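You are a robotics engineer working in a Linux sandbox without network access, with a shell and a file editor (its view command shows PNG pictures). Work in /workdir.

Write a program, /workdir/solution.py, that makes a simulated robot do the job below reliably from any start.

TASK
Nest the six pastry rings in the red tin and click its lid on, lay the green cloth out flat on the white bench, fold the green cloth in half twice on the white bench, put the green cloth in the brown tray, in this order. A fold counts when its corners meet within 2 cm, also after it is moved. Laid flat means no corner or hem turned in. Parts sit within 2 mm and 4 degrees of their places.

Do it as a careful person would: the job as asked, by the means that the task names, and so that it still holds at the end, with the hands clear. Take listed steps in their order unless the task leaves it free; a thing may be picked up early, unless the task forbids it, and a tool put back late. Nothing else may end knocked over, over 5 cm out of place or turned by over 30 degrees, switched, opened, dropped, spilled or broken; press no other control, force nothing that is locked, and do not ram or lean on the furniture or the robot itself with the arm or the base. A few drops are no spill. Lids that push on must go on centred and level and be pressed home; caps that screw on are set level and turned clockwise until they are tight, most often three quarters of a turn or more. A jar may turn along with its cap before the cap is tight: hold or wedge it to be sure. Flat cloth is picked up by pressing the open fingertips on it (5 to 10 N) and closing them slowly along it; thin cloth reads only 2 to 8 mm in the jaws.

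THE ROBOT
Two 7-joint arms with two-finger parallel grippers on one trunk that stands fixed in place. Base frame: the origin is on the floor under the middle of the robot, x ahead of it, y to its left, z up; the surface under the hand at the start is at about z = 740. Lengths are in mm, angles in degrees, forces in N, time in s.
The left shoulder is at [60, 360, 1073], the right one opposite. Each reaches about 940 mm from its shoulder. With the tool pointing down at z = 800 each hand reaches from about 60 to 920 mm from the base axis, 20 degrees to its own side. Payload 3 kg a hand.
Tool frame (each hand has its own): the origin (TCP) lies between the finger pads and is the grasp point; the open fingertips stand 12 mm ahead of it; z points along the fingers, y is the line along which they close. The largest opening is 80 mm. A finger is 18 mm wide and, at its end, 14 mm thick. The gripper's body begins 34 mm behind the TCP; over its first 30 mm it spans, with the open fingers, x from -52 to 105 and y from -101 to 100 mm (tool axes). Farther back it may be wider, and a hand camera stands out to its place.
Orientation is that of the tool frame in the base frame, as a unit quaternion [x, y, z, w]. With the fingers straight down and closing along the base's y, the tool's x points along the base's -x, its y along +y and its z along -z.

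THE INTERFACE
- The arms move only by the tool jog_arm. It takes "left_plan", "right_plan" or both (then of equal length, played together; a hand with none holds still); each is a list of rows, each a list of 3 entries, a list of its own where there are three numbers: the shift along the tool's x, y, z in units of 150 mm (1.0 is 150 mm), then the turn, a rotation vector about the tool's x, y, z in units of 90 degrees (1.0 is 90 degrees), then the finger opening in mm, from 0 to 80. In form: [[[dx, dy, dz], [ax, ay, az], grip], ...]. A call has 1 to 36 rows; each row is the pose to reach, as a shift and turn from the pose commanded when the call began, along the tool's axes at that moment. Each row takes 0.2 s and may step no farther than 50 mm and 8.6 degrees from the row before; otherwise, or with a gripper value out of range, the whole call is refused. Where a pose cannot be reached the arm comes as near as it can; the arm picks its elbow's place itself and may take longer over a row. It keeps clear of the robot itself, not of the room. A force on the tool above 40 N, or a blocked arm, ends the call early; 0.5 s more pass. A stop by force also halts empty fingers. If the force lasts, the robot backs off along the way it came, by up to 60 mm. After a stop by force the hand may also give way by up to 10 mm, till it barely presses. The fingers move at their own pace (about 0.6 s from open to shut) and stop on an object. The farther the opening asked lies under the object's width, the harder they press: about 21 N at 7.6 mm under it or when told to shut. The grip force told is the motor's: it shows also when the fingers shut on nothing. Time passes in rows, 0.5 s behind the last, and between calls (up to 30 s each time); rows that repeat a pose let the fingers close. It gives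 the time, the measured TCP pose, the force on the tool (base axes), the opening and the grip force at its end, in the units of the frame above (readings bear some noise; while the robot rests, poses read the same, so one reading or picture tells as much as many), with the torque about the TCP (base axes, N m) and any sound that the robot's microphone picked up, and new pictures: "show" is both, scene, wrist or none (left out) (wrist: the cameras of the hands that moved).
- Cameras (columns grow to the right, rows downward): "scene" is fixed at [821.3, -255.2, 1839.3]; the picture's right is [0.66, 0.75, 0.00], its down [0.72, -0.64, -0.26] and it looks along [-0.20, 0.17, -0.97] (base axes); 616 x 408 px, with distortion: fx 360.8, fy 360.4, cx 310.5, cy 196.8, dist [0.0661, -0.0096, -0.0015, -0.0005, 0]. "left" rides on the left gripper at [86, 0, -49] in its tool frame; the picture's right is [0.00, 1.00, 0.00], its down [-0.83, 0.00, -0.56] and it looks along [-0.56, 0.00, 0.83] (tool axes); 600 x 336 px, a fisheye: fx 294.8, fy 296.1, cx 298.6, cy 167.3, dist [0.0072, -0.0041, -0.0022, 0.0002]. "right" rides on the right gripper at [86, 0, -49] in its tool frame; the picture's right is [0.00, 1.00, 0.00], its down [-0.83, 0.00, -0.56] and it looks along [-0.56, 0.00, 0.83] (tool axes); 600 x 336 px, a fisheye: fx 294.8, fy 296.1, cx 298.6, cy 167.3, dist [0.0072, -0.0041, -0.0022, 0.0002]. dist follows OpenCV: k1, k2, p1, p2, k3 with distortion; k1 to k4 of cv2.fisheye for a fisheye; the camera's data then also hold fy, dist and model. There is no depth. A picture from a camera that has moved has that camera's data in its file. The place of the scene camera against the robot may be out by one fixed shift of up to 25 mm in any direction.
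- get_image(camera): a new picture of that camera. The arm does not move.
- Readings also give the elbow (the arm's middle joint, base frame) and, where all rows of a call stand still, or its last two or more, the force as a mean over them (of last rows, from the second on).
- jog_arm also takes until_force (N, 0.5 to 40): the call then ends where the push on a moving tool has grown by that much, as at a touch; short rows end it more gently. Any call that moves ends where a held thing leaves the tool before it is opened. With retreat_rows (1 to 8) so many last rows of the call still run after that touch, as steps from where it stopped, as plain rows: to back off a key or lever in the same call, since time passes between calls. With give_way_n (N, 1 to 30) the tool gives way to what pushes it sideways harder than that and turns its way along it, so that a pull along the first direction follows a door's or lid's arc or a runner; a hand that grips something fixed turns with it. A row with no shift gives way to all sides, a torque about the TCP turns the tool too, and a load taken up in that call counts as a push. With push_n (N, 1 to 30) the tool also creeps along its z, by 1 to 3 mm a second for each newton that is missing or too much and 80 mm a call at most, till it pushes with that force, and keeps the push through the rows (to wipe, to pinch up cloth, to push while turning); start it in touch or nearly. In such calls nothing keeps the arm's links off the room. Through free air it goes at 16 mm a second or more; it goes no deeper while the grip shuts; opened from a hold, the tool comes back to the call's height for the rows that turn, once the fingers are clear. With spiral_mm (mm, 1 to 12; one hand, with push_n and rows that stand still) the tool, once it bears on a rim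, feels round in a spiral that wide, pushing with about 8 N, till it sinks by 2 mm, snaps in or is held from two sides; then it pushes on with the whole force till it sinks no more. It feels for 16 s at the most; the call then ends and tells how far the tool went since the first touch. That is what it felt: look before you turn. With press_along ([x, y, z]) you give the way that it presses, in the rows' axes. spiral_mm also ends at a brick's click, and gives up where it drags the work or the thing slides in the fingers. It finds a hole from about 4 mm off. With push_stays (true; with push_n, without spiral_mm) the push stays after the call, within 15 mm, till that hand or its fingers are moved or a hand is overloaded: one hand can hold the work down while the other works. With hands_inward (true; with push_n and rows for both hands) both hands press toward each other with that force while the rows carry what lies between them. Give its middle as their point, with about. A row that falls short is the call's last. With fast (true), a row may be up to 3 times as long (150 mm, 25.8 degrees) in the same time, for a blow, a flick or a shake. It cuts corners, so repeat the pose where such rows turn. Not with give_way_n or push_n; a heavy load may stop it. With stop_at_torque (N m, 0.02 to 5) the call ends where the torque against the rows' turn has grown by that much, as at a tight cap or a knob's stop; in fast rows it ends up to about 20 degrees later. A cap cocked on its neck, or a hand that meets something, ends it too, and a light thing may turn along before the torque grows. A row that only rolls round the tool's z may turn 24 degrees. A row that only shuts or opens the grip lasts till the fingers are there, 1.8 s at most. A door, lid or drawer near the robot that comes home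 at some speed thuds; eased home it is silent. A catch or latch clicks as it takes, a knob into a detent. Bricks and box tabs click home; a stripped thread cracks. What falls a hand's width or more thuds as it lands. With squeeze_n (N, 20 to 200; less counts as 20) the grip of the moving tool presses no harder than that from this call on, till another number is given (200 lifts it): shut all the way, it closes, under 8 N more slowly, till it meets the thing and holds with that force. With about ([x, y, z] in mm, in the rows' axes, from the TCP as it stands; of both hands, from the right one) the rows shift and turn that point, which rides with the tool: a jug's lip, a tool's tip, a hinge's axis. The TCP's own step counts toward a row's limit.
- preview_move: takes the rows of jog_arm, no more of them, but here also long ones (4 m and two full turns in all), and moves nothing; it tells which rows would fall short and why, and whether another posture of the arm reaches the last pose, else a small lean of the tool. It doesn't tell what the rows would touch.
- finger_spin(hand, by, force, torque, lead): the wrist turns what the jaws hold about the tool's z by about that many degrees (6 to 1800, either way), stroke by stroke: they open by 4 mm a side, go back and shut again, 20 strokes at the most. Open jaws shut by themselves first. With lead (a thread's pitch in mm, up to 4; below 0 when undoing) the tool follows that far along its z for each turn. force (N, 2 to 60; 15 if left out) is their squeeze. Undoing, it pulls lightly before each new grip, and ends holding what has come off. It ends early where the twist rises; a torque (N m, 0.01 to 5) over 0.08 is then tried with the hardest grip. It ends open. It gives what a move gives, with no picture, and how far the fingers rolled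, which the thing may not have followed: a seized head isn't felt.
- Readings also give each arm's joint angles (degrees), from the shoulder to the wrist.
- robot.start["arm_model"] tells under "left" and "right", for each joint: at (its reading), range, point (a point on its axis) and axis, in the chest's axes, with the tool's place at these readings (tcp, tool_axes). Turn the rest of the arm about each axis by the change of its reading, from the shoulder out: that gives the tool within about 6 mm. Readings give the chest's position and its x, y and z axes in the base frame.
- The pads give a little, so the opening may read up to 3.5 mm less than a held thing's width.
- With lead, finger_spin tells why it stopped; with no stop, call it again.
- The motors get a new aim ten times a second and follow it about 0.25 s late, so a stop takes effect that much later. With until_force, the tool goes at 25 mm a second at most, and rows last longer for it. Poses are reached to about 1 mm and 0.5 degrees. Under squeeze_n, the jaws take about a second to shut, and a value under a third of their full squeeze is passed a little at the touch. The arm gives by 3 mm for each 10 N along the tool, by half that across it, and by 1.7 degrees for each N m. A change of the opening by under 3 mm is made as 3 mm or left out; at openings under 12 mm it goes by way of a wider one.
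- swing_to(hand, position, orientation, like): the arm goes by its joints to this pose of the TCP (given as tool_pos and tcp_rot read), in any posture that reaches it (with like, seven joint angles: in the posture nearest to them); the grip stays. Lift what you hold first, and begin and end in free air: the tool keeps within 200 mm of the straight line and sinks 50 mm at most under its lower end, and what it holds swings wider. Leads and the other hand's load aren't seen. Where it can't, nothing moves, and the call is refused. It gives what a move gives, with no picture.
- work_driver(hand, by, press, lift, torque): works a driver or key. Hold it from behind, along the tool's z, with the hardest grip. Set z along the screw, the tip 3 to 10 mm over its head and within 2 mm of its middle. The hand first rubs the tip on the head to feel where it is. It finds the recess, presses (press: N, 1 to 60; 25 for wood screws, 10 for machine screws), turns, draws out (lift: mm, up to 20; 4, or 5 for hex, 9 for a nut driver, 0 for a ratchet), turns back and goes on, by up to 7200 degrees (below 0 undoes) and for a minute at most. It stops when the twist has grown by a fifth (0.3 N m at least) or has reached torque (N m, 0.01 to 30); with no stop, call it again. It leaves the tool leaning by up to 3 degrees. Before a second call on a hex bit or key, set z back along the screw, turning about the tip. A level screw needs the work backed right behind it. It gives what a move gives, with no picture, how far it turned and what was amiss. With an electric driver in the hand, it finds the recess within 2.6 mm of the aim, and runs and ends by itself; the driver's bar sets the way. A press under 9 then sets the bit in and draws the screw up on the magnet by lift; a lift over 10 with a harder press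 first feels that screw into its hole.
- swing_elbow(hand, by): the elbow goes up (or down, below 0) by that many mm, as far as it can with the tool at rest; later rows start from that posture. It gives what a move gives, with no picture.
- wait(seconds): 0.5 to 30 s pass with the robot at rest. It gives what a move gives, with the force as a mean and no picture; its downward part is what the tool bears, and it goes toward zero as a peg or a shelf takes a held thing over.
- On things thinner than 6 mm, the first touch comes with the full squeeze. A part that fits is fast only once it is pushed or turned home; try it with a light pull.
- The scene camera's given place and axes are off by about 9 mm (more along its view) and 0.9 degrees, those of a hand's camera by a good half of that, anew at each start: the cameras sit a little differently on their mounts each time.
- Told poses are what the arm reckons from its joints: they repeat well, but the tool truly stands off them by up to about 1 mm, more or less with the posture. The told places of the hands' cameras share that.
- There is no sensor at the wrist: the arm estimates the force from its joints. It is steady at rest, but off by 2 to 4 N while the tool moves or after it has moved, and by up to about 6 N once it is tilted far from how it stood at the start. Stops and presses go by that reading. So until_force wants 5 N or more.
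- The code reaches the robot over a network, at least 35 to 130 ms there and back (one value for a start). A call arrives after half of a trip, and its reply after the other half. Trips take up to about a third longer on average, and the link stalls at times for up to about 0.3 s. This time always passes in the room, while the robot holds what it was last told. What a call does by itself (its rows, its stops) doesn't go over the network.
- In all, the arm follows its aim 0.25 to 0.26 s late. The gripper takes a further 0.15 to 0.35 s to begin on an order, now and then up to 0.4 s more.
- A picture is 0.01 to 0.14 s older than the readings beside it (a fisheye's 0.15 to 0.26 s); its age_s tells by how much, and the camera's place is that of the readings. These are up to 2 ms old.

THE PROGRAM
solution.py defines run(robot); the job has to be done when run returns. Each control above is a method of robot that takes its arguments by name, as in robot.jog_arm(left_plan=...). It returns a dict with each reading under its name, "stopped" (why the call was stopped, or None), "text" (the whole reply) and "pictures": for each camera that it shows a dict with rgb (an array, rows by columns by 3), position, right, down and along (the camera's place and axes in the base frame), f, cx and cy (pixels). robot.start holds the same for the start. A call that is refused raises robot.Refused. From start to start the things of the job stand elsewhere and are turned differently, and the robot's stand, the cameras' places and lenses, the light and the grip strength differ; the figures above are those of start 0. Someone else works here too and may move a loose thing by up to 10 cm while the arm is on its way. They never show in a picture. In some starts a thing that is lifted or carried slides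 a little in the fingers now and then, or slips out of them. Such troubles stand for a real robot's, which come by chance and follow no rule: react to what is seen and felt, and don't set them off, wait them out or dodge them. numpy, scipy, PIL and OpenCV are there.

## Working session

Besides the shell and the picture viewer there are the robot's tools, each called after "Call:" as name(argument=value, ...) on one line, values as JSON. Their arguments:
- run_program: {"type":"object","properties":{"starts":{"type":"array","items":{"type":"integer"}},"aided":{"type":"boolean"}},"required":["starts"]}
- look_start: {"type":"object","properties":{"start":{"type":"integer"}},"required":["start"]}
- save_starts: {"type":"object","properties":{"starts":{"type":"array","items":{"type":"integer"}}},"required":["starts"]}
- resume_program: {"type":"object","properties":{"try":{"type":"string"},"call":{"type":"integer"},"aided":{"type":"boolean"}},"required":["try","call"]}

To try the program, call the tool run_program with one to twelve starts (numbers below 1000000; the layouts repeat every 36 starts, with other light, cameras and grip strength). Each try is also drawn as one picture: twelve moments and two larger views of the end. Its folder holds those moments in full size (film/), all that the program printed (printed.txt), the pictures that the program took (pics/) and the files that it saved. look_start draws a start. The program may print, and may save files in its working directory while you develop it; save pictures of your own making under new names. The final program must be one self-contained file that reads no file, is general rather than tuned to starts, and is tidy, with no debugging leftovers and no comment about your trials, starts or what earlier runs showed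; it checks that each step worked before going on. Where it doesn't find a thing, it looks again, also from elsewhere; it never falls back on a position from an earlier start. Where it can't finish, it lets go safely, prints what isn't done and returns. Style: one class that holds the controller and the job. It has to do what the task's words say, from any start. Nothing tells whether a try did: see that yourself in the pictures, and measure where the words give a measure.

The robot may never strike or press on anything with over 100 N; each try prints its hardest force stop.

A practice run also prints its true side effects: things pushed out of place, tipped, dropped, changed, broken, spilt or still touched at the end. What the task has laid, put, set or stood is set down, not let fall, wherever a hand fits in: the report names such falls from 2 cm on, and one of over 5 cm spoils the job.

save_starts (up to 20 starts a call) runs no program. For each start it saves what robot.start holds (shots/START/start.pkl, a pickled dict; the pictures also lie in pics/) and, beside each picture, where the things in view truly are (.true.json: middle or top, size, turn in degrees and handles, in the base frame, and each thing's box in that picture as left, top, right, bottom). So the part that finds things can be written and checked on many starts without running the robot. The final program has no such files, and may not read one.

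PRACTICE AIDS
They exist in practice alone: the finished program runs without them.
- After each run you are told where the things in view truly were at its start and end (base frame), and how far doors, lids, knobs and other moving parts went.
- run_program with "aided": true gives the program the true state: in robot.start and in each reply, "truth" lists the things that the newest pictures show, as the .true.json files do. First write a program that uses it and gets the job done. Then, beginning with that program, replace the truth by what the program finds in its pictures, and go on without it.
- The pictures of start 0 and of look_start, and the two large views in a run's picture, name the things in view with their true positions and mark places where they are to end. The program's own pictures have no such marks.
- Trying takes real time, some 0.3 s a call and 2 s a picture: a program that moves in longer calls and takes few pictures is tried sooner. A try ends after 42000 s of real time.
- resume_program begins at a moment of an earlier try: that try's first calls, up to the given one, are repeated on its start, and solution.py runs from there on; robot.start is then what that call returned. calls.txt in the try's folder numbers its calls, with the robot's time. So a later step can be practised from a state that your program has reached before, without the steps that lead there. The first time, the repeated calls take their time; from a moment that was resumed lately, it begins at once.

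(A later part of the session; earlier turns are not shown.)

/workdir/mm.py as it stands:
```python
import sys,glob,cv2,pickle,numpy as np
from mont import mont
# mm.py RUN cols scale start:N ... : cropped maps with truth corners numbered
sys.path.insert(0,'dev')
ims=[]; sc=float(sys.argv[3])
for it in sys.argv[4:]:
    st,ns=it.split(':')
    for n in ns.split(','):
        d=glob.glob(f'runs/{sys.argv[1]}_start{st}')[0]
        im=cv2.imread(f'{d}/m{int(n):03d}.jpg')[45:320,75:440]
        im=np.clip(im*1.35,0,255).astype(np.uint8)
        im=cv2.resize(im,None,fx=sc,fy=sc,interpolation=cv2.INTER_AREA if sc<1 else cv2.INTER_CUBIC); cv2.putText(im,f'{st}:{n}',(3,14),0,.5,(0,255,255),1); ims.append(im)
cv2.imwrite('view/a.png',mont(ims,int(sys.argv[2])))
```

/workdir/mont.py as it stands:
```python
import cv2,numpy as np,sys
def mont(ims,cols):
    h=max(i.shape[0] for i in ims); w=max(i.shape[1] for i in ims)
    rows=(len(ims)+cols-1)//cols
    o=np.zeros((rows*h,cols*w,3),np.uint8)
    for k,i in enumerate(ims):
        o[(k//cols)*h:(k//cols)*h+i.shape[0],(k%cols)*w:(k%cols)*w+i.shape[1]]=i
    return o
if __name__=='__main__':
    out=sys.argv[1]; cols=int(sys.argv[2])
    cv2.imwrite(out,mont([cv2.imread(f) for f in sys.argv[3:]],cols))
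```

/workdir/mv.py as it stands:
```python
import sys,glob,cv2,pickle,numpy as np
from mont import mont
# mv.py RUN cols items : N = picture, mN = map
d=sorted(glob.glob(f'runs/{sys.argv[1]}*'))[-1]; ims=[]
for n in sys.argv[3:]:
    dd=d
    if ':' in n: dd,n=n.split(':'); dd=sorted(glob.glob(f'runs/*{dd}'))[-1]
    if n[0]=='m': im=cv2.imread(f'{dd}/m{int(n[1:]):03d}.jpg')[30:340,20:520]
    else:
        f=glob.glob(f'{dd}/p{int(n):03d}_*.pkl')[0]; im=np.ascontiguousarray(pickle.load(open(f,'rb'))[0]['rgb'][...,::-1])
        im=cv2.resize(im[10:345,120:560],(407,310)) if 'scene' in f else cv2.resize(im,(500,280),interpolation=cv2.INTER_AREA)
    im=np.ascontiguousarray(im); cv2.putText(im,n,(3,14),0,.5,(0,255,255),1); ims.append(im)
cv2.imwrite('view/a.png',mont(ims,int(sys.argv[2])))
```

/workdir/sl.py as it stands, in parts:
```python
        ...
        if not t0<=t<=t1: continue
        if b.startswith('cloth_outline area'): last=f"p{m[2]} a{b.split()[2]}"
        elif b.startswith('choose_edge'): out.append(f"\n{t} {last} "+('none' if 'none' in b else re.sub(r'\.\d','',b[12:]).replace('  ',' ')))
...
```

View /workdir/view/a.png

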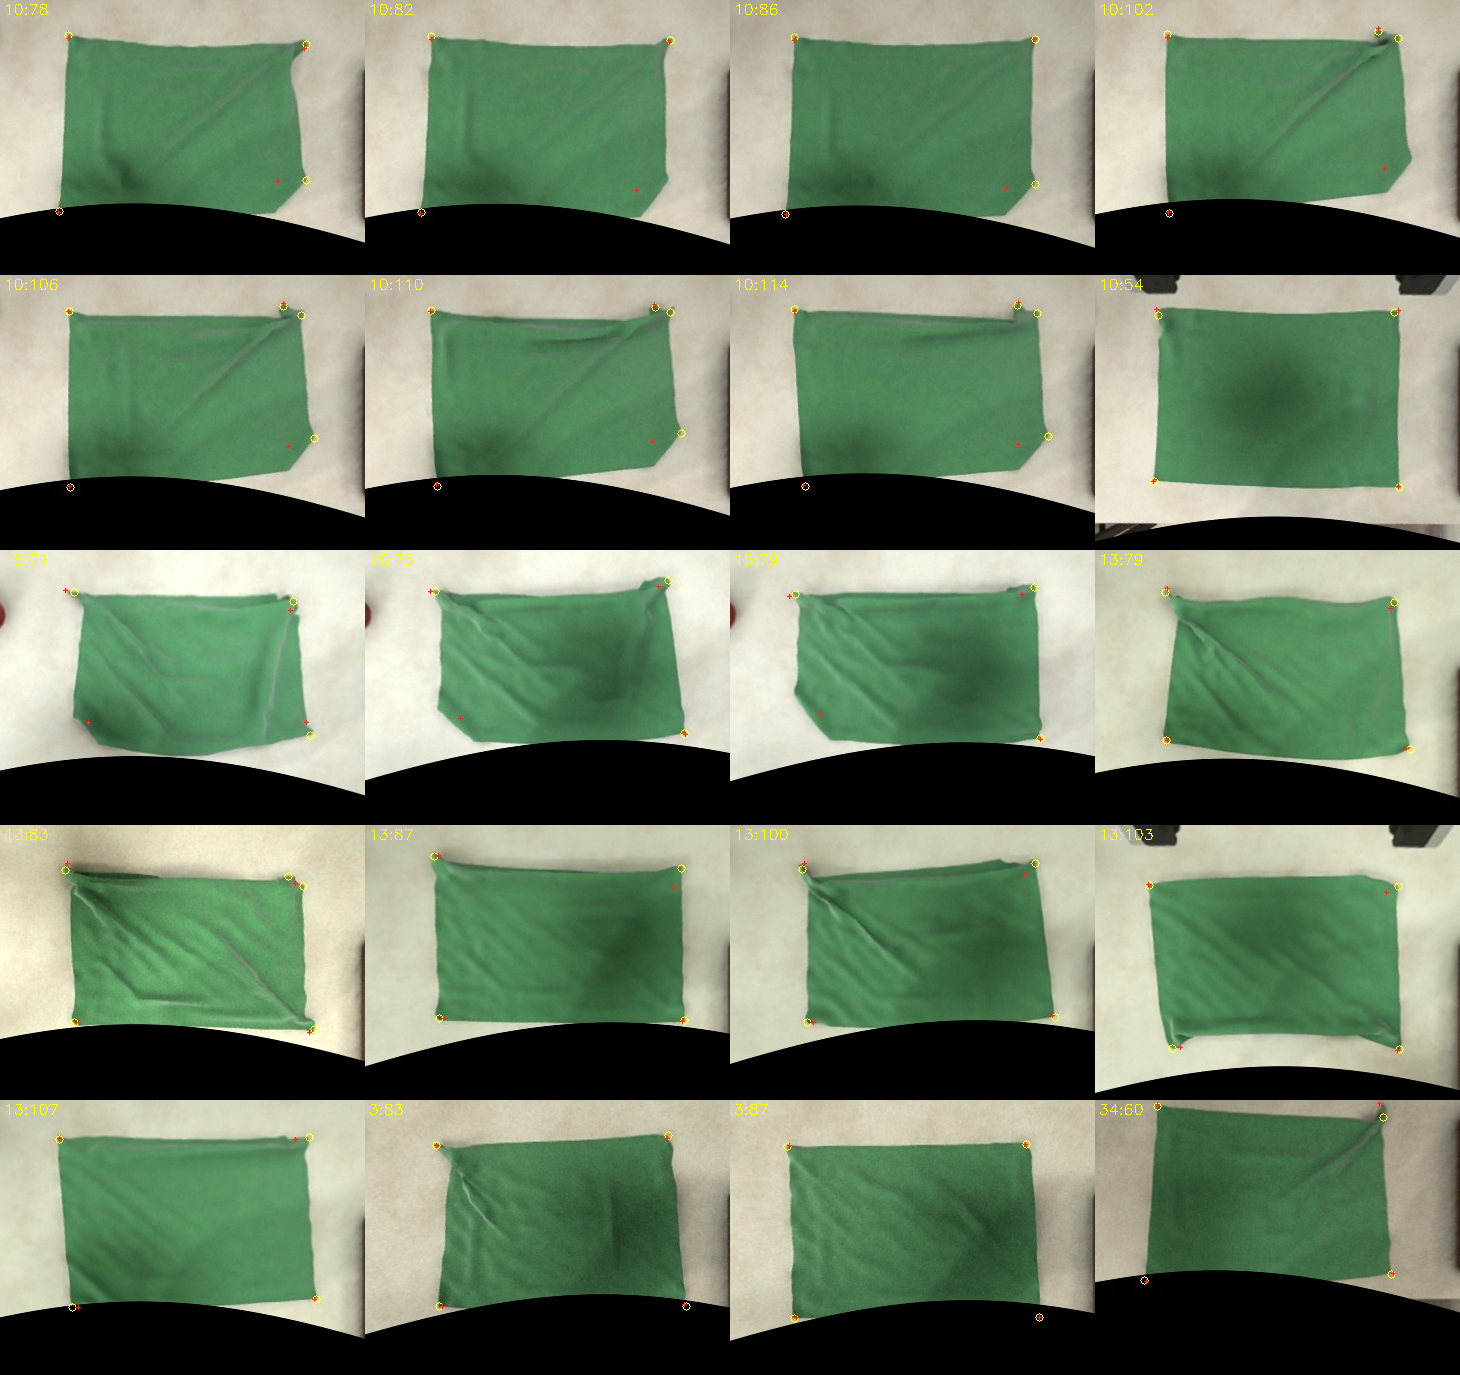

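```bash
cd /workdir && grep -A2 "cloth_outline" runs/073_start10/log.txt | grep -v "mid\|^--" | paste - - | sed 's/cloth_outline//; s/ (.*own/ own/' | awk 'NR>=10 && NR<=34' | cut -c1-170; ls runs/073_start10/ | grep -v "^[pm][0-9]"; ls runs/073_start10/film; grep -c . runs/073_start10/calls.txt; sed -n '200,204p' runs/073_start10/calls.txt | cut -c1-200
```

```text
[620s p72]  area 79 own [[416,-246,747],[624,32,744],[435,321,748],[710,111,746]] nn 347 all 567 open 0.46 top 770
[680s p77]  area 160 own [[762,-219,753],[496,-166,741],[434,272,741],[782,252,751]] nn 349 all 591 open 0.92 top 767
[682s p78]  area 160 own [[762,-219,753],[496,-166,741],[434,272,741],[782,252,751]] nn 349 all 591 open 0.92 top 767
[745s p81]  area 165 own [[775,-219,752],[478,-154,741],[433,278,741],[780,257,750]] nn 348 all 603 open 0.95 top 756
[746s p82]  area 165 own [[775,-219,752],[478,-154,741],[433,278,741],[780,257,750]] nn 348 all 603 open 0.95 top 756
[795s p85]  area 167 own [[780,-219,750],[483,-163,741],[430,277,741],[779,261,750]] nn 349 all 607 open 0.96 top 752
[797s p86]  area 167 own [[780,-219,750],[483,-163,741],[430,277,741],[779,261,750]] nn 349 all 607 open 0.96 top 752
[860s p89]  area 169 own [[781,-221,747],[477,-164,741],[432,277,741],[781,263,752]] nn 349 all 608 open 0.97 top 752
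[862s p90]  area 169 own [[781,-221,747],[477,-164,741],[432,277,741],[781,263,752]] nn 349 all 608 open 0.97 top 752
[888s p91]  area 77 own [[561,-416,930],[572,-207,742],[561,66,741],[651,-49,741]] nn 281 all 518 open 0.34 top 932
[920s p92]  area 70 own [[538,-18,743],[636,158,742],[590,450,913],[574,290,741]] nn 235 all 501 open 0.34 top 946
[961s p93]  area 92 own [[488,-197,742],[652,-32,755],[435,343,741],[700,131,761]] nn 340 all 543 open 0.53 top 777
[1009s p96]  area 92 own [[472,-213,749],[652,-32,755],[434,343,742],[699,131,761]] nn 340 all 557 open 0.54 top 775
[1085s p101]  area 157 own [[803,-177,741],[522,-190,741],[435,242,746],[785,244,750]] nn 350 all 558 open 0.9 top 771
[1087s p102]  area 157 own [[803,-177,741],[522,-190,741],[435,242,746],[785,244,750]] nn 350 all 558 open 0.9 top 771
[1152s p105]  area 157 own [[803,-177,743],[517,-187,742],[436,250,747],[786,253,744]] nn 350 all 563 open 0.9 top 772
[1154s p106]  area 157 own [[803,-177,743],[517,-187,742],[436,250,747],[786,253,744]] nn 350 all 563 open 0.9 top 772
[1201s p109]  area 153 own [[800,-190,745],[526,-185,741],[440,247,750],[786,258,746]] nn 346 all 566 open 0.88 top 774
[1203s p110]  area 154 own [[800,-190,745],[526,-185,741],[440,247,750],[786,258,746]] nn 346 all 566 open 0.88 top 774
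[1253s p113]  area 159 own [[804,-188,744],[521,-188,741],[439,242,746],[786,261,748]] nn 348 all 564 open 0.92 top 769
[1255s p114]  area 159 own [[804,-188,744],[521,-188,741],[439,242,746],[786,261,748]] nn 348 all 564 open 0.92 top 769
[1305s p117]  area 163 own [[808,-199,748],[500,-195,743],[443,241,746],[784,268,749]] nn 342 all 572 open 0.94 top 755
[1307s p118]  area 163 own [[808,-199,748],[500,-195,743],[443,241,746],[784,268,749]] nn 342 all 572 open 0.94 top 755
[1334s p119]  area 65 own [[625,24,749],[559,86,751],[573,451,927],[567,223,750]] nn 289 all 466 open 0.28 top 928
[1367s p120]  area 61 own [[566,-415,753],[581,-372,836],[621,-64,741],[656,-22,741]] nn 95 all 403 open 0.29 top 928
calls.txt
film
film.png
log.txt
pics
printed.txt
solution.py
00_0s.png
01_52s.png
02_103s.png
03_163s.png
04_263s.png
05_406s.png
06_548s.png
07_680s.png
08_848s.png
09_1044s.png
10_1289s.png
11_1567s.png
706
200 285.6 s get_image
201 288.6 s jog_arm
202 288.7 s get_image
203 290.7 s jog_arm
204 292.3 s jog_arm
```

View /workdir/runs/073_start10/film.png

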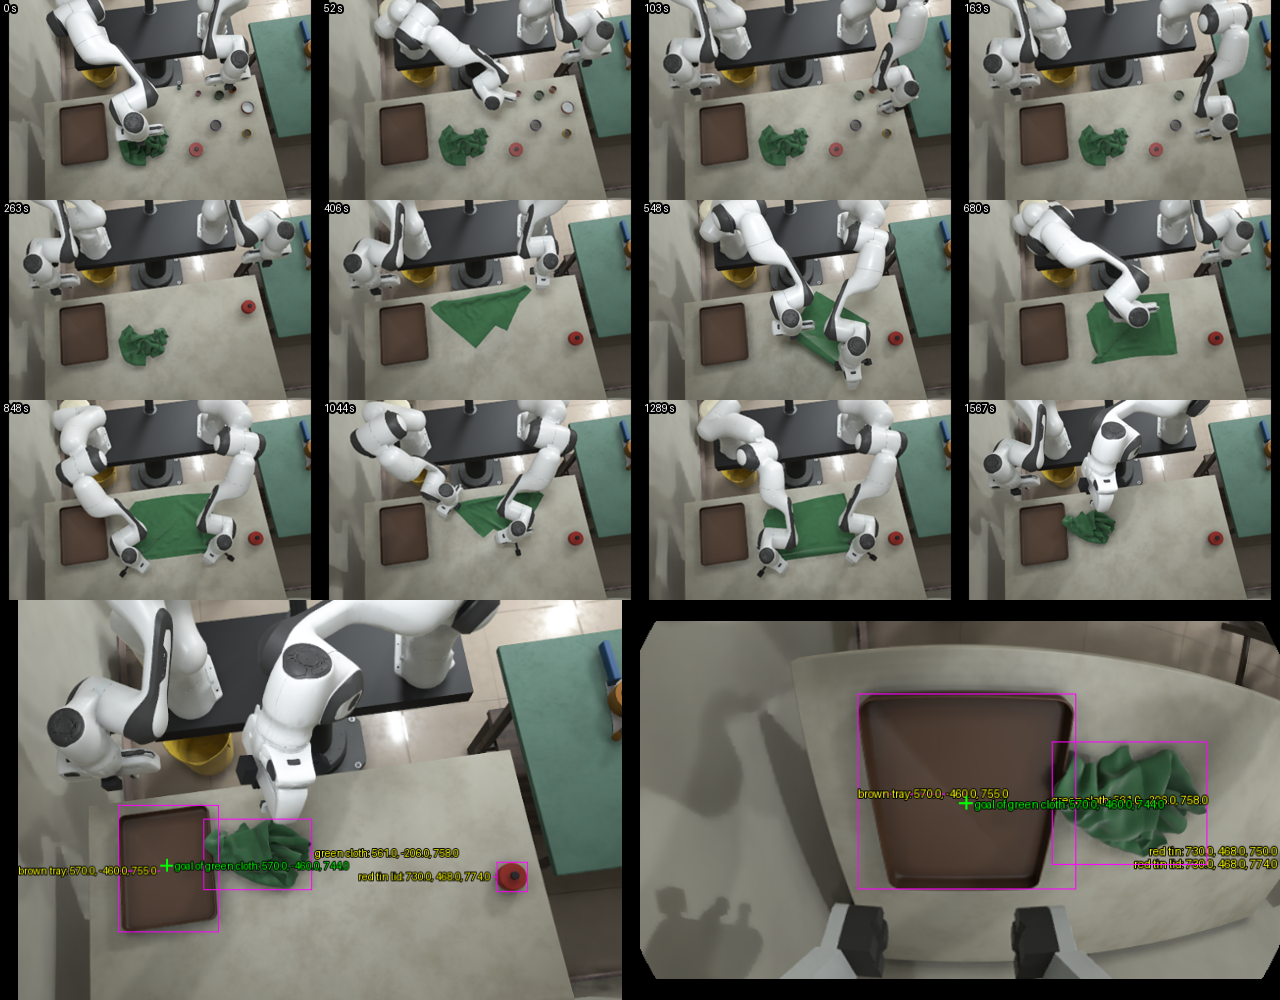

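```bash
cd /workdir
grep -h -B1 -A1 "force on the tool" runs/073_start{3,13,15}/log.txt | grep -v "^--" | cut -c1-190 | sed 's/the force on the tool passed its limit at//; s/(the readings are from.*//' | head -40; grep -h "gap 0.0" runs/073_start*/log.txt | cut -c1-170
```

```text
[559s p60] choose_edge none
[572s p60]   ! stopped in row 5 (left hand):  40 N 
[572s p60] pinch left [446.2 323.4 752.2 -95.6   0.    0. ] Fz -1 gap 37.3
[574s p60]   ! stopped in row 6 (left hand):  40 N 
[574s p60] pinch left [446.1 323.7 752.2 -95.6   0.    0. ] Fz -0 gap 22.4
[576s p60]   ! stopped in row 5 (left hand):  40 N 
[576s p60] pinch left [446.9 323.6 752.2 -95.5   0.    0. ] Fz -1 gap 22.1
      own [[590,459,918],[590,317,742],[481,-61,755],[692,112,741]] nn 273 all 556 open 0.35 top 934
[735s p66]   ! stopped in row 5 (right hand):  40 N 
[735s p66] pinch right [475.4 -19.2 752.4  88.8   0.    0. ] Fz 1 gap 37.6
[737s p66]   ! stopped in row 6 (right hand):  40 N 
[737s p66] pinch right [475.9 -18.5 752.4  88.8   0.    0. ] Fz 1 gap 19.8
      own [[592,479,892],[568,372,752],[609,-22,741],[635,193,741]] nn 217 all 524 open 0.21 top 944
[814s p68]   ! stopped in row 6 (right hand):  40 N 
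[814s p68] pinch right [594.7  18.3 752.5 102.6   0.    0. ] Fz -0 gap 30.7
[1144s p79] choose_edge [446.4 354.3] [670.2 -53. ] way 1.0 flaw 36 over 90
[1168s p81]   ! stopped in row 10 (left hand):  66 N 
[1168s p81] pinch left [456.  320.9 752.4 -73.8   0.    0. ] Fz -1 gap 3.0 right [637.5 -56.  754.3 186.9   0.1   0.1] Fz -0 gap 2.6
[1484s p104] choose_edge [645.9 120.9] [ 449.5 -295. ] way 1.0 flaw 65 over 94
[1503s p106]   ! stopped in row 8 (right hand):  59 N 
[1503s p106] pinch left [ 617.   105.6  754.1 -154.3    0.     0. ] Fz 1 gap 15.5 right [ 453.4 -261.1  752.4   81.4   -0.1    0.1] Fz -1 gap 15.2
[991s p75] choose_edge [402.3 274.5] [ 656.4 -131.9] way 1.0 flaw 37 over 105
[1006s p77]   ! stopped in row 8 (left hand):  50 N 
[1006s p77] pinch left [415.5 243.8 752.3 -66.9   0.    0. ] Fz 1 gap 14.3 right [ 623.8 -125.7  754.5  170.8    0.6   -0.3] Fz 2 gap 13.7
[662s p62] choose_edge [459.7 288.8] [ 659.2 -108.1] way 1.0 flaw 28 over 81
[676s p64]   ! stopped in row 6 (left hand):  40 N 
[676s p64] pinch left [465.7 255.5 752.4 -79.4   0.    0. ] Fz 0 gap 30.0 right [ 626.7 -101.5  754.3  168.6    0.4    0.1] Fz 1 gap 28.1
[1469s p122] pinch left [ 585.7   44.   754.4 -101.4    0.     0.3] Fz 8 gap 0.0
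[431s p49] pinch left [ 612.    34.6  753.9 -109.3    0.1    0.1] Fz 8 gap 0.0
[968s p72] pinch left [420.7 246.  752.3 -68.2   0.    0. ] Fz 11 gap 3.4 right [ 625.7 -120.3  754.2  158.8    0.1    0.3] Fz 7 gap 0.0
[1068s p81] pinch left [499.8 219.  753.8 -54.3  -0.5  -0.3] Fz 8 gap 0.0 right [ 475.  -208.6  754.1   65.6    0.1   -0.1] Fz 7 gap 2.5
[680s p64] pinch left [466.6 255.7 752.2 -79.4   0.    0. ] Fz 6 gap 8.6 right [ 627.4 -100.7  754.1  168.7    0.6   -0.2] Fz 8 gap 0.0
[1038s p86] pinch left [565.2   8.9 754.8 -53.1  -0.2  -0.1] Fz 7 gap 0.0
[1187s p91] pinch left [ 648.5  -73.2  753.7 -140.7   -0.3    0.2] Fz 8 gap 0.0
[913s p70] pinch left [ 700.9   85.4  755.1 -174.2    0.5    0.1] Fz 8 gap 0.0
[950s p71] pinch left [575.   66.  754.2 -12.9  -0.1  -0.2] Fz 7 gap 0.0
[918s p72] pinch left [ 688.7   83.3  754.3 -156.3    0.4   -0. ] Fz 5 gap 0.0
```

```bash
cd /workdir && python3 mv.py 073_start13 3 72 81 49 073_start15:64 073_start15:86 073_start15:91 073_start10:122 073_start3:70 073_start34:72 073_start34:62 073_start13:60 073_start3:82
```

```text
(no output)
```

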